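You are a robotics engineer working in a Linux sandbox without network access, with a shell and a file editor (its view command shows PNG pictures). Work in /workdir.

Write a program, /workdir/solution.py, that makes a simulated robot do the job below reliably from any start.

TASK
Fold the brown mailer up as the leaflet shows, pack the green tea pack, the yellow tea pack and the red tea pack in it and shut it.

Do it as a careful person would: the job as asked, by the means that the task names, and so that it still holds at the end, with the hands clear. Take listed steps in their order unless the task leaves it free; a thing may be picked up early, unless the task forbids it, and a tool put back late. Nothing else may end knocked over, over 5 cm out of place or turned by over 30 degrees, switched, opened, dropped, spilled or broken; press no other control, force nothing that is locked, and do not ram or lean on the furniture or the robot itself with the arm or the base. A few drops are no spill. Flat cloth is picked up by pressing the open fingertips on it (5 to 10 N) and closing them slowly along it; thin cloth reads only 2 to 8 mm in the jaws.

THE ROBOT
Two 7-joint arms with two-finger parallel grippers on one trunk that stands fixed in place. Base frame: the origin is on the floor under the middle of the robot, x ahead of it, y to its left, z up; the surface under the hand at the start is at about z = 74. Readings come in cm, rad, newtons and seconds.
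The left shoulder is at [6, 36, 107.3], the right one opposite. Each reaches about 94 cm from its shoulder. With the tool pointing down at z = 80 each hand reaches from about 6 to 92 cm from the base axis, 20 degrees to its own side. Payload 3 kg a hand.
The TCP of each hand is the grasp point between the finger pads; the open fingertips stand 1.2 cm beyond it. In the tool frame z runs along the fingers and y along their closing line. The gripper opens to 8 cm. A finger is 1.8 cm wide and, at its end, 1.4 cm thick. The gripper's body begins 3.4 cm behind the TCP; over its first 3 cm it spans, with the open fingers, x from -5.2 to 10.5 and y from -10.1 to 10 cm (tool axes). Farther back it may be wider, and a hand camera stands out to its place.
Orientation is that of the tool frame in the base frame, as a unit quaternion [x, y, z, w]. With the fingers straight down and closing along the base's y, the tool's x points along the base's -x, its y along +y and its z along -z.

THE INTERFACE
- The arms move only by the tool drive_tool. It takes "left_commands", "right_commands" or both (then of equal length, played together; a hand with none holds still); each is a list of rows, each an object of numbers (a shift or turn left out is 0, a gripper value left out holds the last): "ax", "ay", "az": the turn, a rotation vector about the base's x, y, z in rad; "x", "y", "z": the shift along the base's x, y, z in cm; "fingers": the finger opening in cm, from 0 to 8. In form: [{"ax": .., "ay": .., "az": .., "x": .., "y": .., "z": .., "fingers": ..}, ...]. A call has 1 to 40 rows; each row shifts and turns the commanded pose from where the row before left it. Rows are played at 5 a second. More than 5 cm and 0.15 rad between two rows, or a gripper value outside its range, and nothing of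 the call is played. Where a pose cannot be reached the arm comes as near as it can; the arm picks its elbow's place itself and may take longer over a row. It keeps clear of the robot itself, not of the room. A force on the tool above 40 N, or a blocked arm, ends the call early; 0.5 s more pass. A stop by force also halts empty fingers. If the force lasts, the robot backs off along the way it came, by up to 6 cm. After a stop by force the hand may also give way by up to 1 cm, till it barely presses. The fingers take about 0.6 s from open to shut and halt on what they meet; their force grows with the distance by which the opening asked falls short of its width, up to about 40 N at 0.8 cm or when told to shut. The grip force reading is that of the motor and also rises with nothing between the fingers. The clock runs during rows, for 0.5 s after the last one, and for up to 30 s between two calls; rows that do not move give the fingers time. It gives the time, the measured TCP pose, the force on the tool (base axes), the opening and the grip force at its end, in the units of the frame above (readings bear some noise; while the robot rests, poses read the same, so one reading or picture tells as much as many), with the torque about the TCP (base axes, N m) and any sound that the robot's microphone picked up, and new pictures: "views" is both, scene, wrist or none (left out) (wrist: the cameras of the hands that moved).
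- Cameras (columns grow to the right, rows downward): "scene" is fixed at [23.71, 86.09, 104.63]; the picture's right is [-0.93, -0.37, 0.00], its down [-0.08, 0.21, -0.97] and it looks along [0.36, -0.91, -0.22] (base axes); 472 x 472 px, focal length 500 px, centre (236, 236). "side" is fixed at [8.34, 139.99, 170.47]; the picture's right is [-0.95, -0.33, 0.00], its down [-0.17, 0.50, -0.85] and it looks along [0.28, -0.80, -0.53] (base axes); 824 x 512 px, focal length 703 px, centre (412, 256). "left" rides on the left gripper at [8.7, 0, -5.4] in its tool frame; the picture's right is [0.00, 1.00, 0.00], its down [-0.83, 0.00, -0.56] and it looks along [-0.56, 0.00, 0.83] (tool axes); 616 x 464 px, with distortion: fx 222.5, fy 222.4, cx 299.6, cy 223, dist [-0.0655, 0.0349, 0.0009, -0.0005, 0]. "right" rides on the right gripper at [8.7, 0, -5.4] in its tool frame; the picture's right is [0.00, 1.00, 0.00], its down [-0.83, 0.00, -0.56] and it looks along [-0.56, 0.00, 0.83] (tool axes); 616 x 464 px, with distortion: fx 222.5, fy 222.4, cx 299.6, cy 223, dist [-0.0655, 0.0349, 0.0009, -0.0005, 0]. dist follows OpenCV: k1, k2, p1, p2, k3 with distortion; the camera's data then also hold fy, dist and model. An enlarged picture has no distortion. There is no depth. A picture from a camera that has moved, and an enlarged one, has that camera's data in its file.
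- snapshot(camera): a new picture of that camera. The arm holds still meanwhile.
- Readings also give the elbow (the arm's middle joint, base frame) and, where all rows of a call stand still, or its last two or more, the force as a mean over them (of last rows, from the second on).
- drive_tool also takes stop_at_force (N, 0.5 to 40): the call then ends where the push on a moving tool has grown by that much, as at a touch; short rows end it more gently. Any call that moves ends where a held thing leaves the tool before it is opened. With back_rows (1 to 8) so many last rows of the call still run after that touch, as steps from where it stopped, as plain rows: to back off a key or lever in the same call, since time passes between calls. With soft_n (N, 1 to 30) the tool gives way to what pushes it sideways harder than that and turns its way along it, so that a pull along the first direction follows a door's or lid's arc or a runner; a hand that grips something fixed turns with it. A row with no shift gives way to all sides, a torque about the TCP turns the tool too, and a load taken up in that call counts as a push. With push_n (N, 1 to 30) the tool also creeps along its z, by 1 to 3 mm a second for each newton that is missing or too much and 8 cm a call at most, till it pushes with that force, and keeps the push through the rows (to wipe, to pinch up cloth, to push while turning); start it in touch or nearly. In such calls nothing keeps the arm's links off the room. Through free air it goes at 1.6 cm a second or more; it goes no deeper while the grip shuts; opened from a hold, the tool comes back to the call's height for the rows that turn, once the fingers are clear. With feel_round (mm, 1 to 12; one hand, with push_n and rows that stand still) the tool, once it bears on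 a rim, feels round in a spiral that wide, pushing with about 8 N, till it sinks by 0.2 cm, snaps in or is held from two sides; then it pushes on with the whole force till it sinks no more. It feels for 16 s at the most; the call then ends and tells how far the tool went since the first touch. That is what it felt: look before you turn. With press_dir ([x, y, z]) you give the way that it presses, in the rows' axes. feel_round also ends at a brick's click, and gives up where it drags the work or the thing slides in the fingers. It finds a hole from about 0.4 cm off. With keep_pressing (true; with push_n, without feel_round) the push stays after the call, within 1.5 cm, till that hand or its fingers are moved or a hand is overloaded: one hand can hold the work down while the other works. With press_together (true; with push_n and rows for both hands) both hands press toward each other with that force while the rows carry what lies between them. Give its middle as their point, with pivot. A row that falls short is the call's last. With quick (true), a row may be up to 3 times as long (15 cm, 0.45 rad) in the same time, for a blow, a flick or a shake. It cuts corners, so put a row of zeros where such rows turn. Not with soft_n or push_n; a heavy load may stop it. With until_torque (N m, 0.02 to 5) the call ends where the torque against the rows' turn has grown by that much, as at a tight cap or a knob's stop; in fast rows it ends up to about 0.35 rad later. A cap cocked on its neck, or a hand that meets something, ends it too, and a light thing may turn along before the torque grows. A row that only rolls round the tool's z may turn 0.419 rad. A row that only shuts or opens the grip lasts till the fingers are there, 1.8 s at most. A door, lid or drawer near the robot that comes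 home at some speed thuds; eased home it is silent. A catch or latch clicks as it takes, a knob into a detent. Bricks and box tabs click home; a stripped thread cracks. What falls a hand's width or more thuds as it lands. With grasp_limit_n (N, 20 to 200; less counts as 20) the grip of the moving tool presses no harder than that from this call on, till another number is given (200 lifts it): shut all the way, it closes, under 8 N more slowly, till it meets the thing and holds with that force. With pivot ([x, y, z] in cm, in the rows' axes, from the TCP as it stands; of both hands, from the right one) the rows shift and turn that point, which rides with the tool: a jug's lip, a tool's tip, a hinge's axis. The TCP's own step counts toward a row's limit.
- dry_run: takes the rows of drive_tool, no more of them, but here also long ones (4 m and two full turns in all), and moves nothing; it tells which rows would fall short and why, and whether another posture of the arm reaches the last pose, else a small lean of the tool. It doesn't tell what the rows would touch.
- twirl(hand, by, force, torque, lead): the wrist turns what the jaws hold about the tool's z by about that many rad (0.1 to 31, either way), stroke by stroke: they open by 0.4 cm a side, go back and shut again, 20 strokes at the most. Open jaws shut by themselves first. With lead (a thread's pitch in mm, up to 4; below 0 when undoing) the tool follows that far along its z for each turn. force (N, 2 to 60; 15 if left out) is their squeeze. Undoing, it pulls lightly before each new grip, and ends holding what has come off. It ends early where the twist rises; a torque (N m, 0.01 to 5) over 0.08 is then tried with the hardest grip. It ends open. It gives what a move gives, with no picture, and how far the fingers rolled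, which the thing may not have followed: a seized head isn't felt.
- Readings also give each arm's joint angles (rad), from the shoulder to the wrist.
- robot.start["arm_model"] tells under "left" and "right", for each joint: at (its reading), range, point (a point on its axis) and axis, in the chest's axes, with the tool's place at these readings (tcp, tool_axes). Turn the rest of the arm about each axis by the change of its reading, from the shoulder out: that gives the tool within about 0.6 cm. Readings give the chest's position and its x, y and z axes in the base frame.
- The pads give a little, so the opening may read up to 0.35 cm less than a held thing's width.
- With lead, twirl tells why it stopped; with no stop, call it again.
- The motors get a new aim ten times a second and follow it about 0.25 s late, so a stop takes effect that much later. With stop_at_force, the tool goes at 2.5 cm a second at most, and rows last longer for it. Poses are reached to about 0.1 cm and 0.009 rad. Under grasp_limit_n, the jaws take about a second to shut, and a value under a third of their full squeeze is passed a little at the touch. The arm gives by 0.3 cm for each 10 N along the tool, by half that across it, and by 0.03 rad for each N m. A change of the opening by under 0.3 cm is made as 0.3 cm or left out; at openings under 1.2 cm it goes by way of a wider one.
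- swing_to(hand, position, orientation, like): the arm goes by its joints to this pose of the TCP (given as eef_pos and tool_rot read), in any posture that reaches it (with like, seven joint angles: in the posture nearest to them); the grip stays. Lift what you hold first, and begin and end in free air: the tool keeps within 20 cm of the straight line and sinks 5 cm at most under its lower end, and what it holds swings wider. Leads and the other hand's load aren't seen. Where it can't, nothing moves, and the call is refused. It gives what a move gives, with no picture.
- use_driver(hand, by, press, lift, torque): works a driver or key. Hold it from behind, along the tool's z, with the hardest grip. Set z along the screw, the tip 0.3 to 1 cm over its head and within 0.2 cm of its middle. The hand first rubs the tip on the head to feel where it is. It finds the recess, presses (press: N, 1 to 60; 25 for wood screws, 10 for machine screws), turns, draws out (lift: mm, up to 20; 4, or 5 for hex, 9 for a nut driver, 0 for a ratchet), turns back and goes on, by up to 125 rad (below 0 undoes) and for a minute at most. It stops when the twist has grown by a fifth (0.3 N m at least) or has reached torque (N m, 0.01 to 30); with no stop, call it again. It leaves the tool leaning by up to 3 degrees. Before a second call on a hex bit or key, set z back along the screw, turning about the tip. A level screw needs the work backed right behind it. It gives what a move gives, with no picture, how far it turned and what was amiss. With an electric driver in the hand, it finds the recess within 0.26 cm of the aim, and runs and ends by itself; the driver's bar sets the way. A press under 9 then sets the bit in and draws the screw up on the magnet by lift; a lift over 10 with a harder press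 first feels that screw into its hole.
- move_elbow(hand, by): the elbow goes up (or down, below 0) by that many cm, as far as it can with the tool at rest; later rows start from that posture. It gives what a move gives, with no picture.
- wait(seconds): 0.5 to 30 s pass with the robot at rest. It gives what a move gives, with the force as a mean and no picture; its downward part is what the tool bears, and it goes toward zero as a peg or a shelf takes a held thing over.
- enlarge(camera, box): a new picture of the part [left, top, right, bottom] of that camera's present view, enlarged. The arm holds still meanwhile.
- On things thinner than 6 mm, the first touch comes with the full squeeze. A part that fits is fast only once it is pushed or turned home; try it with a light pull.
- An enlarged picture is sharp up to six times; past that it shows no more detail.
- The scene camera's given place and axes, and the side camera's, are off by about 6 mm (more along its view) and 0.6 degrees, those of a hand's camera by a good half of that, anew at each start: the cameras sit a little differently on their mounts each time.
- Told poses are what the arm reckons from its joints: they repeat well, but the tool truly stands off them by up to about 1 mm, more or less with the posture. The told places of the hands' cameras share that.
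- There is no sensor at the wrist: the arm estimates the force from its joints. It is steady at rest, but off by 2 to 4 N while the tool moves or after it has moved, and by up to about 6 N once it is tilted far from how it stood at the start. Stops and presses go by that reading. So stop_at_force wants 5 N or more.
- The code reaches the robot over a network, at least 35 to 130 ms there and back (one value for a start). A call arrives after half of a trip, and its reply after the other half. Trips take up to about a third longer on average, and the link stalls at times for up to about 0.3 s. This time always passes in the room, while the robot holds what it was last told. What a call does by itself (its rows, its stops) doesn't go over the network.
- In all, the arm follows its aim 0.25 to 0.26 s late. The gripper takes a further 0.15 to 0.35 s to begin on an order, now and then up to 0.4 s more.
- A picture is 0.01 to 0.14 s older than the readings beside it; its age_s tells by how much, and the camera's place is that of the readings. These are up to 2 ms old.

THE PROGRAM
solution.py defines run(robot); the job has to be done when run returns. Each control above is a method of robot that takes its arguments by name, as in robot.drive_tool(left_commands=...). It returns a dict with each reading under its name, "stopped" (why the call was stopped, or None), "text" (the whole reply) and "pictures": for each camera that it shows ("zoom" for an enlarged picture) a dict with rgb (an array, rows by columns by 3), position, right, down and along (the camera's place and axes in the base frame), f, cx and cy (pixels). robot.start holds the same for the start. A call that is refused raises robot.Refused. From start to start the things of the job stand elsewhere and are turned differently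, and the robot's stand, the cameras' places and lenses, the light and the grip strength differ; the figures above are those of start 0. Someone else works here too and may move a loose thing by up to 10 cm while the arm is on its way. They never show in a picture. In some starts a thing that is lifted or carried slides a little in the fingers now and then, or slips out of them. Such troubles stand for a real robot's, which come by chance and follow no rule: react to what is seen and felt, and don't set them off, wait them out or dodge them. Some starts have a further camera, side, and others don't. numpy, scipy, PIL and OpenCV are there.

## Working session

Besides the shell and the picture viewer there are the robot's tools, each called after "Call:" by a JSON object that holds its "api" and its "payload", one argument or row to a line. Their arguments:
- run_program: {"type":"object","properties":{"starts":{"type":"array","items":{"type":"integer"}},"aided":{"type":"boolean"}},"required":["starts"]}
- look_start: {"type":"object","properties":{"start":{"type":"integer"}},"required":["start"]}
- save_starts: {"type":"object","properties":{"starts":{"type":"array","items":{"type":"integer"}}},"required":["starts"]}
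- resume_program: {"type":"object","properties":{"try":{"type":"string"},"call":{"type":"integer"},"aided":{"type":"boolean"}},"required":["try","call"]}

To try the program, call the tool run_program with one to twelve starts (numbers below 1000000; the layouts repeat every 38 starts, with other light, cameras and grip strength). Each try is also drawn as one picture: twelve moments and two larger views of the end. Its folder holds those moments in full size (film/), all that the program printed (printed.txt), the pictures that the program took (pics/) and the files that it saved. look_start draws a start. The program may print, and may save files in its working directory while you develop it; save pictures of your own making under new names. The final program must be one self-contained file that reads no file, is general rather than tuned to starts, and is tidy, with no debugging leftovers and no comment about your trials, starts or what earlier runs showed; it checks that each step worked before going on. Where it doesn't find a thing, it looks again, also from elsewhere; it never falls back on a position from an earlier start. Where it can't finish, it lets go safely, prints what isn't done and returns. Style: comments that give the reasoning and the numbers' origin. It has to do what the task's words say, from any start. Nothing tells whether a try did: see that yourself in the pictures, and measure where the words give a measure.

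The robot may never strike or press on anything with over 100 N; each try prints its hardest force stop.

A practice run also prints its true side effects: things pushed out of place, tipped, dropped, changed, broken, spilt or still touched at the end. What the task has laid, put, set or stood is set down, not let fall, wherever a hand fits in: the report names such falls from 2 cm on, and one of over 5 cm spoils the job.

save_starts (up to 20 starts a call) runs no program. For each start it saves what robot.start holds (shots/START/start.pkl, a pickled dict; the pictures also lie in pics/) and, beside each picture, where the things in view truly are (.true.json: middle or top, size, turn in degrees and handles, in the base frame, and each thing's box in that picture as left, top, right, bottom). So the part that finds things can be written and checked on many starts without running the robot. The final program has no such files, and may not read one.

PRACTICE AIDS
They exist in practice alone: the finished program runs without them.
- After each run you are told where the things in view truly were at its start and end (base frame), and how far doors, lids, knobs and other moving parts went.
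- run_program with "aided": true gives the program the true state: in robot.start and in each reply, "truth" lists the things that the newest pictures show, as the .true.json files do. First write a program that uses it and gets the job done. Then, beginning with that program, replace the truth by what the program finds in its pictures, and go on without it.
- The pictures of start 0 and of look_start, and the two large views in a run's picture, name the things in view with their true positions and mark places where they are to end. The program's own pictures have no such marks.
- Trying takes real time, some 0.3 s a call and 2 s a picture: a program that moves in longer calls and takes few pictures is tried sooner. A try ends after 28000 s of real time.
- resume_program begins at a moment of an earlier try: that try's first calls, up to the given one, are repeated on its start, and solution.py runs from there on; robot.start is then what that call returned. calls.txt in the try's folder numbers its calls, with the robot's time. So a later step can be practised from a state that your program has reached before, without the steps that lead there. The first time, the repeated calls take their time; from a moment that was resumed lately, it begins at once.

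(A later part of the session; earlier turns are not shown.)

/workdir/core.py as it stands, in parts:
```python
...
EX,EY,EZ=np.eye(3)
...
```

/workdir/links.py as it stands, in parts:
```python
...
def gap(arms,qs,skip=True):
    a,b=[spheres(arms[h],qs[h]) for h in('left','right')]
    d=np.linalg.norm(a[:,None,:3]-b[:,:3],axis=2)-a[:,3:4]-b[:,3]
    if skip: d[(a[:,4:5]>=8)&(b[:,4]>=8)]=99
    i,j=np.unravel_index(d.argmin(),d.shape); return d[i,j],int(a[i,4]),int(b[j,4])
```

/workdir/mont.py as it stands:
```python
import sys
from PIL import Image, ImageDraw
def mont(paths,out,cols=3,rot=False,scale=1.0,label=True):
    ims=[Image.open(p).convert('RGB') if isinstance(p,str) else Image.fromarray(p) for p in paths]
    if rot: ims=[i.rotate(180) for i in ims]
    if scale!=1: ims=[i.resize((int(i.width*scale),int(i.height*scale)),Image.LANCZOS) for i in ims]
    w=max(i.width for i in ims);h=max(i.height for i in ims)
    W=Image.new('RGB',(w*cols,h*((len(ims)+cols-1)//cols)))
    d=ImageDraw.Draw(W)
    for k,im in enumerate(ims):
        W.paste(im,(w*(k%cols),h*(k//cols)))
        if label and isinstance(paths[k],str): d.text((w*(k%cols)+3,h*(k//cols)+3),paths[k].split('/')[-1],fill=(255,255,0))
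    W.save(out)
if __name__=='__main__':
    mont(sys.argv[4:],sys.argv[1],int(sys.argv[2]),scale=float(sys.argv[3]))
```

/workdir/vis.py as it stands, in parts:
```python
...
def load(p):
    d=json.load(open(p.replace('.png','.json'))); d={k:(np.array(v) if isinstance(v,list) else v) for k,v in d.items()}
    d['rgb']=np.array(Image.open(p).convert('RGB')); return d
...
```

```bash
cd /workdir && cat dev.py mk fake.py; cat old/fake.py | head -80; cat links.py; cat kin.py
```

```text
import pickle
np.set_printoptions(precision=2,suppress=True,legacy='1.25')
def note(*a):
    with open('notes.txt','a') as f: print(*a,file=f)
def short(name): return ''.join(w[0] for w in name.split()[2:]).upper()
class Dev(Job):
    def __init__(s,robot):
        s.n=0; s.T={}; s.stage=0
        if STATE: robot.start.update({k:v for k,v in MODEL.items() if k not in robot.start})
        super().__init__(robot); s.upd(robot.start)
        if STATE:
            s.n=N0; s.stage,F,s.angles,s.table,cams,s.packed=STATE; s.F=Frame.flat(*F)
            for c,(m,t) in zip(s.cameras.values(),cams): c.mount=vec(*m); c.table_tone=vec(*t)
    def dump(s):
        if s.F and s.table:
            with open('states.txt','a') as f: print(s.n,(s.stage,(*map(float,s.F.p[:2]),float(s.F.yaw)),{k:float(v) for k,v in s.angles.items()},tuple(map(float,s.table)),[(c.mount.tolist(),c.table_tone.tolist()) for c in s.cameras.values()],s.packed),file=f)
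    def upd(s,r):
        tr=r.get('truth')
        if isinstance(tr,dict): tr=tr.get('things',tr)
        for t in tr or []:
            o=s.T.get(t['name']); s.T[t['name']]=dict(t,n=s.n)
            if o and ('pack' in t['name'] or t['name']=='brown mailer') and np.linalg.norm(np.subtract(o['centre'],t['centre']))>1: note(s.n,'moved',t['name'],o['centre'],t['centre'],t['yaw'],t.get('tilt'))
    def call(s,name,**k):
        s.n+=1; r=super().call(name,**k); s.upd(r); s.dump()
        with open('log.txt','a') as f: f.write('#### %d %s\n%s\n'%(s.n,name,r['text']))
        for l in r['text'].split('\n'):
            if l.startswith(('heard','stopped')) or 'out of reach' in l: note(s.n,'~',l[:150])
        return r
    def hinges(s): return ' '.join('%s=%.0f'%(short(n),t['now']) for n,t in sorted(s.T.items()) if 'now' in t and t['n']>=s.n-1 and abs(t['now'])>1.5)
    def ang(s,tag,hands=HANDS):
        for h in hands: s.call('snapshot',camera=h)
        note(s.n,tag,s.hinges(),s.off(),*[vec(*s.reading[h+'_wrist_force']).round() for h in HANDS])
    def off(s):
        m=s.T.get('brown mailer'); return 'off %s %.1f'%(s.F.local(vec(*m['centre']))[:2],wrap(m['yaw']-s.F.yaw)) if m else ''
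    def locate(s,views,loose=(),cameras=()):
        try: super().locate(views,loose,cameras)
        finally:
            if s.F: note(s.n,'locate q%.2f'%s.share,s.F.p[:2],'%.1f'%s.F.yaw,s.off(),*['%s=%.0f'%(k,s.angles.get(k,0)) for k in loose],s.hinges(),*[c.mount*[1,1,1,57,57,57] for c in cameras])
    def measure(s,crease,choices):
        a=super().measure(crease,choices)
        if a: note(s.n,'measure',crease,a)
        return a
    def confirm(s,hands):
        try: super().confirm(hands)
        finally: note(s.n,'confirm %.2f'%s.share)
    def find_pack(s,c,views,lying=None):
        F=super().find_pack(c,views,lying); t=s.T.get(c+' tea pack')
        note(s.n,'pack',c,F.p[:2],'q%.2f'%s.share,s.packs[c][1]['z'],*(('off',F.local(vec(*t['centre']))[:2],'%.0f'%(wrap(2*(t['yaw']-F.yaw))/2)) if t else ())); return F
def traced(f):
    def g(job,*a,**k):
        note(job.n,'>>',f.__name__,*a); return f(job,*a,**k)
    return g
for name in 'set_aside put_in fold_ear slide_blank raise_walls roll_side lock_side fold_wing start_tuck crease_tuck shut_lid let_go'.split(): globals()[name]=traced(globals()[name])
UPTO=9
def run(robot):
    job=Dev(robot)
    for i,(what,step,times) in enumerate(STAGES[:UPTO]):
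        if i<job.stage: continue
        job.stage=i; job.dump(); note(job.n,'== stage',i,job.table)
        try: persist(job,step,times)
        except Trouble as e: print('STOP',job.n,what,e); return
    print('done',job.n)
#!/bin/bash
# mk            final program ; mk dev [e.py]   with instrumentation ; mk res RUN CALL [e.py]  resume build
cd /workdir; cat p1.py p2.py p3.py p4.py p5.py p6.py > solution.py
if [ "$1" = dev ]; then echo "STATE=None" >> solution.py; cat dev.py $2 >> solution.py; fi
if [ "$1" = res ]; then cat model.py >> solution.py; python - $2 $3 >> solution.py <<'P'
import sys,glob
L=[l for l in open(glob.glob('runs/%s*'%sys.argv[1])[0]+'/states.txt') if int(l.split()[0])<=int(sys.argv[2])]
print('STATE=%s; N0=%s'%(L[-1].split(' ',1)[1].strip(),sys.argv[2]))
P
cat dev.py $4 >> solution.py; fi
"""kinematic stand-in for the whole job: joint margins and clearances per step. fake.py N [N...] [-v]"""
import numpy as np,pickle,sys,json,glob
G={}; exec(''.join(open('p%d.py'%i).read() for i in range(1,7)),G); globals().update(G)
O={}; exec(open('old/core.py').read(),O); Arm=O['Arm']; A=vec
from links import gap
from cs import truth
exec(open('old/fake.py').read().split('from links import gap')[1].split('class Fake')[0])
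FAR=dict(zip(range(38),[91,78,92,77,84,90,81,79,78,90,91,87,94,95,83,85,89,86,86,84,88,81,89,81,90,102,99,82,87,80,80,89,94,88,95,88,89,82]))
BODY=pts(hand_boxes(0)[:5]); PT={}
class Fake:
    Refused=KeyError
    def __init__(s,n):
        s.start=pickle.load(open('/workdir/shots/%d/start.pkl'%n,'rb')); s.arm={h:Arm(s.start,h) for h in HANDS}
        s.p={h:(A(*s.start[h+'_eef_pos']),Rot.from_quat(s.start[h+'_tool_rot'])) for h in HANDS}; s.g={h:8 for h in HANDS}; s.q={h:s.arm[h].q0 for h in HANDS}; s.tag='start'; s.log={}; s.t=0; s.n=0; s.w=.26
    def reply(s):
        r={'stopped':None,'text':'heard: click, click'}; s.n+=1
        for h in HANDS: r.update({h+'_eef_pos':s.p[h][0],h+'_tool_rot':s.p[h][1].as_quat(),h+'_joint angles':s.q[h],h+'_opening':max(s.w,s.g[h])})
        return r
    def wait(s,seconds): s.t+=seconds; return s.reply()
    def drive_tool(s,**k):
        R={h:k[h+'_commands'] for h in HANDS if h+'_commands' in k}; m=s.log.setdefault(s.tag,{'left':(9,0),'right':(9,0),'hh':99,'ww':(99,),'z':99})
        for i in range(len(next(iter(R.values())))):
            s.t+=.2; moved=0
            for h in R:
                r=R[h][i]; d=A(*[r.get(a,0) for a in('x','y','z','ax','ay','az')]); s.g[h]=r.get('fingers',s.g[h])
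                assert np.linalg.norm(d[:3])<5 and np.linalg.norm(d[3:])<.15
                if not d.any(): continue
                s.p[h]=(s.p[h][0]+d[:3],Rot.from_rotvec(d[3:])*s.p[h][1]); moved=1
                s.q[h],e=s.arm[h].ik(*s.p[h],s.q[h],6); L=s.arm[h].lim
                m[h]=min(m[h],(e,1+int(np.minimum(s.q[h]-L[:,0],L[:,1]-s.q[h]).argmin())))
                m['z']=min(m['z'],(s.p[h][1].apply(BODY)+s.p[h][0])[:,2].min()-TABLE)
            (a,Ra),(b,Rb)=s.p['left'],s.p['right']
            if moved: m['ww']=min(m['ww'],gap(s.arm,s.q))
            if moved and np.linalg.norm(a-b)<32:
                Ba,Bb=hand_boxes(s.g['left']),hand_boxes(s.g['right'])
                m['hh']=min(m['hh'],sdf(Bb,Rb.inv().apply(Ra.apply(BODY)+a-b)).min(),sdf(Ba,Ra.inv().apply(Rb.apply(BODY)+b-a)).min())
        s.t+=.5
        return s.reply()
class FJob(Job):
    def view(s,h): return None
    def confirm(s,hands): pass
    def locate(s,*a,**k): s.share=1; s.F=s.F or s.F0; s.angles.setdefault('lid',0)
    def measure(s,c,ch): return s.angles.setdefault(c,0)
    def find_table(s): s.table=s.table0
    def find_pack(s,c,*a): return s.packs[c][0]
def wrapf(name):
    f=G[name]
    def g(job,*a):
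        r=job.robot; r.tag='%d %s%s'%(len(r.log),name,''.join(str(x)[:1] for x in a if isinstance(x,(str,int)))); r.w=3.85 if name in('set_aside','put_in') else .26
        f(job,*a)
        if name=='set_aside':
            F,z=job.packs[a[0]]; p=job.aim[min(HANDS,key=lambda h:job.aim[h][0][2])][0]; job.packs[a[0]]=(Frame.flat(*p[:2],F.yaw),z)
        if name=='put_in': job.done.append(a[0])
    G[name]=g
for name in 'set_aside put_in fold_ear slide_blank raise_walls roll_side lock_side fold_wing start_tuck crease_tuck shut_lid'.split(): wrapf(name)
G['is_packed']=lambda job,c:c in job.done
def trial(n,upto=9,verbose=False,setup=None):
    r=Fake(n); j=FJob(r); T=truth(n); m=T['brown mailer']; j.F0=Frame.flat(*m['centre'][:2],m['yaw']); j.table0=(FAR[n]-48,FAR[n],-50 if m['centre'][1]>6 else -58,54 if m['centre'][1]<-4 else 62); j.done=[]
    j.packs={c:(Frame.flat(*T[c+' tea pack']['centre'][:2],T[c+' tea pack']['yaw']),dict(zip('xyz',PACK_SIZE))) for c in PACKS}
    if setup: setup(j)
    out=''
    try:
        for _,step,times in G['STAGES'][:upto]:
            for i in range(times):
                if not step(j): break
    except Trouble as e: out='TROUBLE %s'%e
    if verbose:
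        for k,m in r.log.items(): print('%-18s'%k,'L %.2f j%d R %.2f j%d'%(*m['left'],*m['right']),'hh %.1f links %.1f'%(m['hh'],m['ww'][0]),m['ww'][1:],'z %.1f'%m['z'])
    w=lambda k:min(r.log.items(),key=lambda o:o[1][k])
    return '%d '%n+''.join(k.split()[-1][1].replace('e','p') for k in r.log)+' '+' '.join('%s %s@%s'%(k[0],np.round(np.ravel(w(k)[1][k])[0],2 if k in HANDS else 1),w(k)[0].replace(' ','')[:9]) for k in('left','right','hh','ww'))+' t%d n%d '%(r.t,r.n)+out
if __name__=='__main__':
    for n in sys.argv[1:]:
        if n[0]!='-': print(trial(int(n),2 if '-l' in sys.argv else 9,'-v' in sys.argv),flush=True)
"""kinematic stand-in: reports joint margins and hand clearances between marks"""
import numpy as np,pickle,sys
from core import *
from links import gap
def hand_boxes(g):
    B=[(A(0,0,-6.9),A(3.1,10.1,3.5),None),(A(-4.05,0,-6.1),A(1.15,1.7,1.9),None),(A(0,0,-19),A(4.2,4.2,8.6),None),
       (A(8.7+.56*1.15,0,-5.4-.83*1.15),A(2.1,2.1,1.15),turn(EY,-34).as_matrix()),(A(6,0,-9),A(3,.6,.6),None)]
    for s in(1,-1):
        B+=[(A(0,s*(g/2+.68),.3),A(.9,.68,.9),None),(A(0,s*(g/2+1.2),-1.3),A(.95,.8,.7),None),(A(0,s*(g/2+1.4),-2.7),A(1.05,1.1,.7),None)]
    return B
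def pts(B):
    o=[]
    for c,h,M in B:
        G=np.stack(np.meshgrid(*[np.linspace(-x,x,2+int(x*1.5)) for x in h]),-1).reshape(-1,3); G=G[(abs(G)>h-1e-6).sum(1)>=2]
        o.append(c+(G if M is None else G@M.T))
    return np.vstack(o)
def sdf(B,P):
    d=[]
    for c,h,M in B:
        q=abs((P-c) if M is None else (P-c)@M)-h; d.append(np.linalg.norm(np.maximum(q,0),axis=1)+np.minimum(q.max(1),0))
    return np.min(d,0)
class Fake:
    def __init__(s,box,n=26):
        s.box=box; s.start=pickle.load(open('/workdir/shots/%d/start.pkl'%n,'rb')); s.arm={h:Arm(s.start,h) for h in HANDS}
        s.p={h:(A(*s.start[h+'_eef_pos']),Rot.from_quat(s.start[h+'_tool_rot'])) for h in HANDS}; s.g={h:8 for h in HANDS}; s.q={h:s.arm[h].q0 for h in HANDS}; s.reset(); s.t=0
    def reset(s): s.m={'left':(9,0),'right':(9,0),'hh':99,'ww':99,'z':99}
    def mark(s,tag):
        m=s.m; print('%-14s'%tag,'L %.2f j%d R %.2f j%d'%(*m['left'],*m['right']),'hand-hand %.1f links %.1f body-z %.1f t=%.0f'%(m['hh'],m['ww'],m['z'],s.t)); s.reset()
    def reply(s):
        r={'stopped':None,'text':''}
        for h in HANDS: r.update({h+'_eef_pos':s.p[h][0],h+'_tool_rot':s.p[h][1].as_quat(),h+'_wrist_force':np.zeros(3),h+'_torque':0,h+'_joint angles':s.q[h],h+'_opening':s.g[h]})
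        return r
    def wait(s,seconds): s.t+=seconds; return s.reply()
    def drive_tool(s,**k):
        R={h:k[h+'_commands'] for h in HANDS if h+'_commands' in k}
        for i in range(len(next(iter(R.values())))):
            s.t+=.2
            for h in R:
                r=R[h][i]; d=A(*[r.get(a,0) for a in('x','y','z','ax','ay','az')]); s.g[h]=r.get('fingers',s.g[h])
                if not d.any(): continue
                s.p[h]=(s.p[h][0]+d[:3],Rot.from_rotvec(d[3:])*s.p[h][1])
                s.q[h],m=s.arm[h].ik(*s.p[h],s.q[h],8); L=s.arm[h].lim
                s.m[h]=min(s.m[h],(m,1+int(np.minimum(s.q[h]-L[:,0],L[:,1]-s.q[h]).argmin())))
                s.m['z']=min(s.m['z'],(s.p[h][1].apply(pts(hand_boxes(0)[:5]))+s.p[h][0])[:,2].min()-TABLE)
            (a,Ra),(b,Rb)=s.p['left'],s.p['right']
            if np.linalg.norm(a-b)<60:
                Ba,Bb=hand_boxes(s.g['left']),hand_boxes(s.g['right'])
                s.m['hh']=min(s.m['hh'],sdf(Bb,Rb.inv().apply(Ra.apply(pts(Ba))+a-b)).min(),sdf(Ba,Ra.inv().apply(Rb.apply(pts(Bb))+b-a)).min())
                s.m['ww']=min(s.m['ww'],gap(s.arm,s.q)[0])
        s.t+=.5
        return s.reply()
if __name__=='__main__':
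    G={}; exec(open('solution.py').read(),G); G['run'](Fake(Frame.flat(*map(float,sys.argv[1:4]))))
"""sphere model of the arm's last links and the hand, for arm-arm clearance"""
import numpy as np
def spheres(arm,q):
    x,M,P,Z=arm.fk(q)
    # wrist centre: crossing of axes 5 and 6
    a=np.linalg.lstsq(np.c_[Z[4],-Z[5]],P[5]-P[4],rcond=None)[0]; w=P[4]+a[0]*Z[4]
    e=P[3]+Z[3]*((w-P[3])@Z[3]); z5=Z[4]*np.sign((w-e)@Z[4]); z6=Z[5]; z7=M[:,2]
    o7=x+z7*((w-x)@z7); S=[]
    def seg(a,b,r,name,n=4):
        for t in np.linspace(0,1,n): S.append((*(a+(b-a)*t),r,name))
    seg(e-z6*4,e+z6*4,6.3,4,2); seg(w-z5*34,w-z5*21,5.6,5); seg(w-z5*17-z6*4,w-z5*9-z6*8.5,3.8,5); seg(w-z6*7.3-z5*3,w-z6*7.3,5.6,5,2)
    seg(w-z6*0,w+z6*1,4.8,6,2); seg(o7-z7*3.8,o7+z7*2,4.6,6,3); seg(o7+z7*7.5,o7+z7*8,4.6,7,2)
    S.append((*(x+M@[8.7+.6,0,-6.4]),2.6,9))
    seg(x+M@[0,-7,-7],x+M@[0,7,-7],3.3,8,6)
    return np.array(S)
def gap(arms,qs,skip=True):
    a,b=[spheres(arms[h],qs[h]) for h in('left','right')]
    d=np.linalg.norm(a[:,None,:3]-b[:,:3],axis=2)-a[:,3:4]-b[:,3]
    if skip: d[(a[:,4:5]>=8)&(b[:,4]>=8)]=99
    i,j=np.unravel_index(d.argmin(),d.shape); return d[i,j],int(a[i,4]),int(b[j,4])
import numpy as np, pickle
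from scipy.spatial.transform import Rotation as Rot
def rod(k,t):
    K=np.array([[0,-k[2],k[1]],[k[2],0,-k[0]],[-k[1],k[0],0]]); return np.eye(3)+np.sin(t)*K+(1-np.cos(t))*K@K
class Arm:
    def __init__(s,start,h):
        m=start['arm_model'][h]; c=np.array(start['chest position']); C=np.array(start['chest axes']).T
        s.q0=np.array(m['at']); s.lim=np.array(m['range']); s.pt=np.array(m['point'])@C.T+c; s.ax=np.array(m['axis'])@C.T
        s.ax/=np.linalg.norm(s.ax,axis=1)[:,None]
        s.tcp=C@m['tcp']+c; s.R0=C@np.array(m['tool_axes']).T; s.h=h
    def fk(s,q):
        R=np.eye(3); t=np.zeros(3); P=[]; Z=[]
        for i in range(7):
            p=R@s.pt[i]+t; z=R@s.ax[i]; P.append(p); Z.append(z)
            Q=rod(z,q[i]-s.q0[i]); R=Q@R; t=Q@(t-p)+p
        return R@s.tcp+t,R@s.R0,np.array(P),np.array(Z)
    def ik(s,p,R,q,it=60,ns=0.15):
        R=R.as_matrix() if isinstance(R,Rot) else R
        q=np.array(q,float); mid=s.lim.mean(1); half=(s.lim[:,1]-s.lim[:,0])/2
        for k in range(it):
            x,M,P,Z=s.fk(q)
            e=np.r_[(p-x)/30,Rot.from_matrix(R@M.T).as_rotvec()]
            J=np.r_[np.cross(Z,x-P).T/30,Z.T]
            Ji=J.T@np.linalg.inv(J@J.T+1e-4*np.eye(6))
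            u=(q-mid)/half
            dq=Ji@e+(np.eye(7)-Ji@J)@(-ns*(u**5*2+0.15*u))*(k<it-6)
            dq*=min(1,0.35/max(1e-9,abs(dq).max()))
            q=np.clip(q+dq,s.lim[:,0],s.lim[:,1])
        x,M,P,Z=s.fk(q)
        err=max(np.linalg.norm(p-x),30*Rot.from_matrix(R@M.T).magnitude())
        return q,err,np.minimum(q-s.lim[:,0],s.lim[:,1]-q).min()
    def best(s,p,R,n=8,seed=0):
        rng=np.random.default_rng(seed); out=[]
        for i in range(n):
            q=s.q0+(i>0)*rng.normal(0,1,7)*[.7,.5,.7,.3,.8,.5,1.5]
            q,e,m=s.ik(p,R,np.clip(q,*s.lim.T))
            if e<0.2: out.append((m,q))
        return sorted(out,key=lambda t:-t[0])
if __name__=='__main__':
    st=pickle.load(open('shots/26/start.pkl','rb')); a=Arm(st,'right')
    print(a.fk([-2.178,-0.579,2.859,2.527,0.532,-0.407,1.77])[0],'vs [51.14,-13.16,78.65]')
    import time; t=time.time()
    from lib0 import *
    D0=frame([0,0,-1],[0,1,0])
    for x in (28,35,45,55):
      for y in (-10,0,10,20):
        o=[]
        for tilt in (0,25,45,70,90):
            b=a.best(A(x,y,75),Ry(-tilt)*D0,5); o.append('%.2f'%b[0][0] if b else ' -- ')
        print(x,y,o)
    print(time.time()-t)
```

```bash
cd /workdir && python fake.py 26 -v; python - <<'E'
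import pickle,numpy as np
s=pickle.load(open('/workdir/shots/26/start.pkl','rb'))
print(s.keys())
for h in ('left','right'): print(np.round(s['arm_model'][h]['range'],2).tolist(), s['arm_model'][h]['point'][0])
E
```

```text
start              L 0.64 j4 R 0.41 j4 hh 14.5 links 19.2 (5, 6) z 27.4
1 set_asidey       L 9.00 j0 R 0.74 j4 hh 99.0 links 40.5 (5, 8) z 5.8
2 set_asider       L 9.00 j0 R 0.52 j2 hh 99.0 links 40.5 (5, 8) z 3.0
3 set_asideg       L 0.67 j2 R 9.00 j0 hh 99.0 links 35.2 (5, 8) z 5.8
4 fold_ear         L 0.60 j4 R 0.47 j4 hh 2.1 links 7.7 (5, 8) z 4.2
5 slide_blank      L 0.59 j4 R 9.00 j0 hh -1.7 links 0.2 (6, 8) z 7.9
6 fold_ear         L 0.71 j4 R 0.61 j4 hh 2.1 links 7.8 (7, 8) z 4.2
7 fold_ear         L 0.74 j4 R 0.59 j4 hh 2.1 links 5.0 (5, 6) z 4.2
8 fold_ear         L 0.61 j4 R 0.59 j4 hh 2.1 links 7.8 (8, 7) z 4.2
9 raise_walls      L 0.27 j4 R 0.11 j7 hh 2.2 links 3.0 (7, 8) z 1.2
10 roll_side1      L 9.00 j0 R 0.62 j4 hh 2.0 links 2.7 (6, 8) z 4.3
11 lock_side1      L 9.00 j0 R 0.55 j4 hh 2.1 links 3.6 (6, 8) z 5.3
12 roll_side-      L 0.60 j4 R 9.00 j0 hh 2.0 links 5.1 (8, 7) z 4.3
13 lock_side-      L 0.75 j4 R 0.61 j4 hh 2.1 links 4.8 (5, 6) z 5.3
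14 put_ing         L 0.73 j2 R 9.00 j0 hh 99.0 links 17.3 (5, 8) z 6.2
15 put_iny         L 9.00 j0 R 0.70 j4 hh 99.0 links 20.8 (5, 6) z 6.2
16 put_inr         L 9.00 j0 R -20.70 j7 hh 99.0 links 22.4 (5, 6) z 6.2
17 fold_wing1      L 0.60 j4 R 0.65 j4 hh 2.5 links 7.3 (7, 9) z 7.5
18 fold_wing-      L 0.36 j2 R 0.60 j4 hh 2.5 links 7.3 (9, 7) z 7.5
19 start_tuck      L 9.00 j0 R 0.58 j4 hh 99.0 links 9.0 (8, 6) z 14.0
20 crease_tuck     L 0.60 j4 R 9.00 j0 hh 99.0 links 15.0 (5, 8) z 13.7
21 shut_lid        L -3.15 j4 R 9.00 j0 hh 99.0 links 14.8 (5, 8) z 10.3
26 tpppoloooaoooouuuootrh l -3.15@21shut_li r -20.7@16put_inr h -1.7@5slide_bl w 0.2@5slide_bl t681 n326 
dict_keys(['stopped', 'text', 't', 'left_eef_pos', 'left_tool_rot', 'left_wrist_force', 'left_torque', 'left_opening', 'left_finger_force', 'left_joint angles', 'left_elbow', 'right_eef_pos', 'right_tool_rot', 'right_wrist_force', 'right_torque', 'right_opening', 'right_finger_force', 'right_joint angles', 'right_elbow', 'chest position', 'chest axes', 'pictures', 'arm_model'])
[[-2.86, 2.86], [-1.73, 1.73], [-2.86, 2.86], [0.1, 3.04], [-2.86, 2.86], [-0.58, 3.12], [-3.65, 2.08]] [6.0, 36.0, 0.0]
[[-2.86, 2.86], [-1.73, 1.73], [-2.86, 2.86], [0.1, 3.04], [-2.86, 2.86], [-0.58, 3.12], [-3.65, 2.08]] [6.0, -36.0, 0.0]
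```

```bash
cd /workdir && python - <<'E'
import re
s=open('fake.py').read()
s=s.replace("m[h]=min(m[h],(e,1+int(np.minimum(s.q[h]-L[:,0],L[:,1]-s.q[h]).argmin())))","m[h]=min(m[h],(e,1+int(np.minimum(s.q[h]-L[:,0],L[:,1]-s.q[h]).argmin())))\n                if e<float(os.environ.get('M',-99)) and s.last!=(s.n,h): s.last=(s.n,h); print('  ',s.tag,s.n,h,round(e,2),s.p[h][0].round(1),s.p[h][1].apply(EX).round(2),s.p[h][1].apply(EZ).round(2),s.q[h].round(2),where())")
s=s.replace("import numpy as np,pickle,sys,json,glob","import numpy as np,pickle,sys,json,glob,os,traceback\ndef where(): return ' '.join('%s:%d'%(f.name,f.lineno) for f in traceback.extract_stack() if f.filename=='<string>' and f.name not in('call','go'))")
s=s.replace("s.w=.26\n","s.w=.26; s.last=None\n",1)
s=s.replace("            if moved: m['ww']=min(m['ww'],gap(s.arm,s.q))\n","            if moved:\n                w=gap(s.arm,s.q); m['ww']=min(m['ww'],w)\n                if w[0]<float(os.environ.get('W',-99)) and s.last!=s.n: s.last=s.n; print('  ',s.tag,s.n,'links',np.round(w,1),a.round(1),b.round(1),where())\n")
open('fake.py','w').write(s)
E
M=0.3 W=2.5 python fake.py 26
```

```text
   5 slide_blank 62 links [2.4 6.  8. ] [ 50.2 -15.1  85.9] [ 49. -31. 107.] lay_out:942 slide_blank:922 approach:565 hover:561 fly:321
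   5 slide_blank 63 links [1.6 6.  8. ] [ 50.3 -19.3  82. ] [ 49. -31. 107.] lay_out:942 slide_blank:922 approach:567
   5 slide_blank 64 links [2.5 6.  8. ] [ 50.3 -19.3  80.9] [ 49. -31. 107.] lay_out:942 slide_blank:923 take_ear:889
   9 raise_walls 119 right 0.27 [49.  -8.6 85.9] [-0.9   0.24 -0.37] [ 0.36 -0.1  -0.93] [ 0.07  0.27  0.48  2.42 -1.13  0.43  1.8 ] build_box:1039 raise_walls:964 approach:565 hover:561 fly:321
   9 raise_walls 120 right 0.14 [49.  -6.6 81.8] [-0.9   0.24 -0.37] [ 0.36 -0.1  -0.93] [ 0.26  0.39  0.31  2.34 -1.23  0.41  1.94] build_box:1039 raise_walls:964 approach:567
   9 raise_walls 121 right 0.12 [49.4 -6.7 80.7] [-0.9   0.24 -0.37] [ 0.36 -0.1  -0.93] [ 0.33  0.42  0.23  2.32 -1.24  0.38  1.95] build_box:1039 raise_walls:965 take_ear:889
   9 raise_walls 125 left 0.29 [ 49.  31. 107.] [0.26 0.97 0.  ] [ 0.41 -0.11 -0.91] [ 0.33 -0.55 -0.24  2.75 -0.12  0.49 -1.65] build_box:1039 raise_walls:968 hover:560 fly:321
   9 raise_walls 126 left 0.27 [ 49.4  29.3 105.1] [0.26 0.97 0.  ] [ 0.41 -0.11 -0.91] [ 0.35 -0.49 -0.22  2.76 -0.11  0.42 -1.61] build_box:1039 raise_walls:968 hover:561 fly:321
   16 put_inr 232 right 0.25 [ 79.  -49.   80.5] [ 0.93  0.36 -0.  ] [-0. -0. -1.] [-0.59  1.06  0.6   1.29 -0.63  0.99 -3.39] pack_next:1065 put_in:761 take_pack:689
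   16 put_inr 233 right -20.59 [ 79.  -49.   78.4] [ 0.07  1.   -0.  ] [ 0. -0. -1.] [-0.88  1.5   1.28  1.22 -1.4   1.32 -3.65] pack_next:1065 put_in:761 take_pack:690
   16 put_inr 235 right -20.56 [ 79. -49.  79.] [ 0.07  1.   -0.  ] [ 0. -0. -1.] [-0.88  1.49  1.29  1.22 -1.4   1.33 -3.65] pack_next:1065 put_in:764 carry:702
   16 put_inr 236 right -16.31 [ 78.5 -48.5  81.3] [ 0.19  0.98 -0.  ] [ 0. -0. -1.] [-0.91  1.47  1.32  1.28 -1.39  1.36 -3.65] pack_next:1065 put_in:766 carry:702
   21 shut_lid 315 left -0.62 [66.9  0.7 99.2] [ 0.26  0.97 -0.  ] [-0.42  0.11 -0.9 ] [ 0.43  1.1   0.19  0.51 -0.05  1.98 -1.28] close_next:1222 shut_lid:1189 approach:565 hover:561 fly:321
   21 shut_lid 316 left -2.87 [68.5 -2.  96.8] [ 0.26  0.97 -0.  ] [-0.42  0.11 -0.9 ] [ 0.46  1.14  0.16  0.51 -0.02  1.94 -1.27] close_next:1222 shut_lid:1189 approach:567
   21 shut_lid 317 left -2.32 [68.2 -1.9 94.8] [ 0.26  0.97 -0.  ] [-0.42  0.11 -0.9 ] [ 0.47  1.16  0.15  0.51 -0.01  1.91 -1.27] close_next:1222 shut_lid:1190
   21 shut_lid 318 left -0.75 [66.9 -1.6 93.1] [ 0.26  0.97 -0.  ] [-0.42  0.11 -0.9 ] [ 0.48  1.22  0.14  0.45 -0.    1.92 -1.28] close_next:1222 shut_lid:1191
26 tpppoloooaoooouuuootrh l -3.15@21shut_li r -20.7@16put_inr h -1.7@5slide_bl w 0.2@5slide_bl t681 n326 
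```

```bash
cd /workdir && ls runs/063_start26 && head -c 1500 runs/063_start26/printed.txt; grep -n "flat(" old/stages.py old/*.py | head; cat t.py; cat cs.py | head -30
```

```text
calls.txt
film
film.png
log.txt
pics
printed.txt
solution.py
[7] rest BW=90 LLW=96 L=1 RLW=96 TF=55 | 56.8 0.4 74.1 -105.0 0 L [ 0  1 -1] R [0 0 0]
111.54502616511985 -25.874345237197936 (108.25425259927093, np.float64(4.2158761702044405))
[11] touch BW=90 LLW=96 L=1 RLW=96 TF=63 | 56.8 0.4 74.1 -105.0 0 L [ 0  2 -1] R [ 1 -2  0]
[14] (10, 85) BW=91 LLW=96 L=9 RLW=96 TF=88 | 56.8 0.4 74.1 -105.0 0 L [-1  1  0] R [ 1 -1  0]
[17] (30, 111.54502616511985) BW=91 LLW=96 L=27 RLW=96 TF=112 | 56.8 0.4 74.1 -105.0 0 L [0 0 4] R [ 0 -1  0]
[20] (45, 3.2) BW=91 LLW=96 L=40 RLW=96 TF=112 | 56.8 0.4 74.1 -105.0 0 L [2 1 3] R [0 0 0]
[23] (60, 2.8) BW=91 LLW=96 L=55 RLW=96 TF=111 | 56.8 0.4 74.1 -105.0 0 L [1 3 6] R [0 0 0]
[26] (73, 2.4) BW=91 LLW=96 L=69 RLW=96 TF=109 | 56.8 0.4 74.1 -105.0 0 L [-1  5  7] R [0 1 1]
[31] opened BW=91 LLW=96 L=72 RLW=96 TF=102 | 56.6 0.5 74.1 -105.0 0 L [4 2 4] R [0 1 1]
[35] down BW=91 LLW=96 L=91 RLW=96 TF=88 | 56.5 0.5 74.1 -105.0 0 L [ 2  3 10] R [0 1 1]
[38] free BW=91 LLW=96 L=91 RLW=96 TF=88 | 56.5 0.5 74.1 -105.0 0 L [ 4  2 -2] R [0 0 0]
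[41] later BW=91 LLW=96 L=91 RLW=96 TF=88 | 56.5 0.5 74.1 -105.0 0 L [ 4  2 -2] R [0 0 0]
old/core.py:21:    def flat(x,y,yaw): return Frame((x,y,TABLE),turn(EZ,yaw))
old/dev.py:36:        return Frame.flat(m['centre'][0],m['centre'][1],yaw)
old/fake.py:53:    G={}; exec(open('solution.py').read(),G); G['run'](Fake(Frame.flat(*map(float,sys.argv[1:4]))))
old/see.py:91:    i,j=np.unravel_index(score.argmax(),score.shape); return Frame.flat(*G[j,0,:2],yaws[i])
old/see.py:99:            G=Frame.flat(*x[:3]); return np.concatenate([((v.project(G(P),mount(x,v.eye))-uv)*N).sum(1) for v,(P,N,uv,_) in zip(views,E) if len(P)]+[[]])
old/see.py:102:        F=Frame.flat(*x[:3])
import pickle,time,sys
from t_all import *
from cs import truth
from mont import mont
np.set_printoptions(precision=2,suppress=True)
class R:
    Refused=KeyError
    def __init__(s,n): s.start=pickle.load(open('shots/%d/start.pkl'%n,'rb'))
    def snapshot(s,camera): return s.start
E=[];ims=[]
for n in range(38):
    T=truth(n); j=Job(R(n)); t0=time.time(); j.views=[j.view(h) for h in HANDS]; m=T['brown mailer']
    try: j.locate(j.views)
    except Trouble: print(n,'LOST'); continue
    j.locate(j.views,cameras=list(j.cameras.values())); o='%d q%.2f %.1f %.1f'%(n,j.share,np.linalg.norm(j.F.p[:2]-m['centre'][:2]),wrap(j.F.yaw-m['yaw']))
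    try: j.find_table(); o+=' T%d,%d,%d,%d'%j.table
    except Trouble as e: o+=' T?'
    for c in ():
        t=T[c+' tea pack']
        try: F=j.find_pack(c,j.views); o+=' %s%.1f/%.0f/%.1f%s'%(c[0],np.linalg.norm(F.p[:2]-t['centre'][:2]),wrap(2*(F.yaw-t['yaw']))/2,j.share,'' if j.packs[c][1]['z']==3 else '!')
        except Trouble as e: o+=' %s?'%c[0]
    print(o,end=' | ' if n%3<2 else '\n')
    if n in(4,11):
        for h,v in zip(HANDS,j.views):
            c=j.robot.start['pictures'][h]; im=cv2.undistort(c['rgb'],vec((c['f'],0,c['cx']-.5),(0,c['fy'],c['cy']-.5),(0,0,1)),c['dist']).copy(); im[v.free==0,2]=255
            for k in('brown',*PACKS): cv2.drawContours(im,cv2.findContours((v.mask(k)>.5).astype('u1'),cv2.RETR_LIST,1)[0],-1,(255,255,255))
            ims.append(im)
mont(ims,'m1.png',2,scale=.9)
import json,glob,numpy as np,pickle,cv2
from vis import project
def truth(n):
    T={}
    for f in glob.glob('shots/%d/pics/*.true.json'%n):
        d=json.load(open(f)); d=d.get('things',d) if isinstance(d,dict) else d
        for t in d: T[t['name']]=t
    return T
if __name__=='__main__':
  rows={}
  for n in range(38):
    T=truth(n); s=pickle.load(open('shots/%d/start.pkl'%n,'rb')); m=T['brown mailer']
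    def loc(t,X,Y,z): a=np.radians(t['yaw']); return np.stack([t['centre'][0]+np.cos(a)*X-np.sin(a)*Y,t['centre'][1]+np.sin(a)*X+np.cos(a)*Y,0*X+z],-1)
    for h in('left','right'):
        c=s['pictures'][h]; I=np.log(cv2.GaussianBlur(c['rgb'].astype('f4'),(0,0),1)+4); Fe=np.stack([I[...,0]-I[...,2],I[...,0]-I[...,1],I[...,1]],-1)
        def samp(P):
            uv,z=project(c,P.reshape(-1,3)); ok=(z>5)&(uv[:,0]>2)&(uv[:,0]<613)&(uv[:,1]>2)&(uv[:,1]<275); uv=uv[ok].astype(int); return Fe[uv[:,1],uv[:,0]]
        X,Y=np.meshgrid(np.arange(-8,8,.3),np.arange(-10,22,.3)); card=samp(loc(m,X,Y,74.3))
        x,y=np.meshgrid(np.arange(51,77,.4),np.arange(-55,55,.4)); P=np.stack([x,y,0*x+74],-1).reshape(-1,3); ok=np.linalg.norm(P[:,:2]-loc(m,np.array(0.),np.array(4.9),0)[:2],axis=1)>26
        for k in('green','yellow','red'): ok&=np.linalg.norm(P[:,:2]-T[k+' tea pack']['centre'][:2],axis=1)>10
        tab=samp(P[ok])
        if len(tab)<200: continue
        w=np.median(tab,0); rows.setdefault('white',[]).append([w,w,w]); rows.setdefault('table',[]).append(np.percentile(tab-w,[2,50,98],axis=0))
        if len(card)>300: rows.setdefault('card',[]).append(np.percentile(card-w,[3,50,97],axis=0))
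        for k in('green','yellow','red'):
            X,Y=np.meshgrid(np.arange(-1.6,1.6,.1),np.arange(-3.4,3.4,.1)); v=samp(loc(T[k+' tea pack'],X,Y,77))
            if len(v)>1500: rows.setdefault(k,[]).append(np.percentile(v-w,[25,50,75],axis=0))
  np.set_printoptions(precision=2,suppress=True)
  for k,v in rows.items():
    v=np.array(v); print(k,len(v),*['\n   %s lo %s med %s hi %s'%(nm,*[np.percentile(v[:,j,i],[0,50,100]) for j in range(3)]) for i,nm in enumerate(('R/B','R/G','G'))])
```

```bash
cd /workdir && cat p1.py p2.py p3.py p4.py > t_all.py && time python t.py
```

```text
0 q0.98 0.3 -0.4 T41,91,-60,64 | 1 q0.98 0.6 0.4 T31,78,-69,54 | 2 q0.97 0.3 -0.6 T45,92,-65,58
3 q0.99 0.3 -0.3 T41,77,-59,63 | 4 q0.97 0.2 -0.2 T42,84,-50,73 | 5 q0.98 0.2 0.2 T41,90,-59,64
6 q0.98 0.5 0.2 T36,81,-59,64 | 7 q0.97 0.4 0.6 T36,79,-49,74 | 8 q0.99 0.5 0.3 T34,78,-50,74
9 LOST
10 q0.96 0.3 0.1 T41,91,-70,54 | 11 q0.96 0.1 -0.2 T50,87,-60,64
12 q0.97 0.4 0.5 T46,94,-55,69 | 13 q0.97 0.2 -0.4 T46,95,-60,64 | 14 q0.99 0.4 0.1 T43,83,-54,69
15 q0.99 0.3 -0.3 T35,85,-64,58 | 16 q0.97 0.4 -0.4 T41,89,-70,54 | 17 q0.99 0.2 -0.2 T41,86,-49,74
18 q0.99 0.2 0.1 T40,86,-64,59 | 19 q0.99 0.5 -0.2 T46,84,-54,69 | 20 q1.00 0.2 0.2 T46,88,-60,63
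21 q0.99 0.2 -0.6 T38,81,-60,64 | 22 q0.99 0.2 -0.2 T41,89,-64,59 | 23 q0.99 0.2 -0.3 T35,81,-59,64
24 LOST
25 q0.96 0.3 0.4 T51,102,-59,64 | 26 q0.97 0.4 0.5 T50,99,-64,59
27 q0.99 0.5 -0.3 T41,82,-50,74 | 28 q0.97 0.2 0.0 T40,87,-55,68 | 29 q0.97 0.1 0.4 T46,80,-60,64
30 q0.99 0.5 -0.0 T52,80,-54,69 | 31 q0.97 0.4 0.3 T41,89,-70,53 | 32 q0.96 0.5 -0.2 T46,94,-55,69
33 LOST
34 q0.97 0.4 -0.2 T46,95,-55,69 | 35 q0.97 0.3 -0.5 T41,88,-55,68
36 q0.97 0.3 -0.2 T40,89,-59,64 | 37 q0.98 0.3 0.4 T37,82,-59,64 | 
real	1m25.924s
user	1m18.518s
sys	0m9.979s
```

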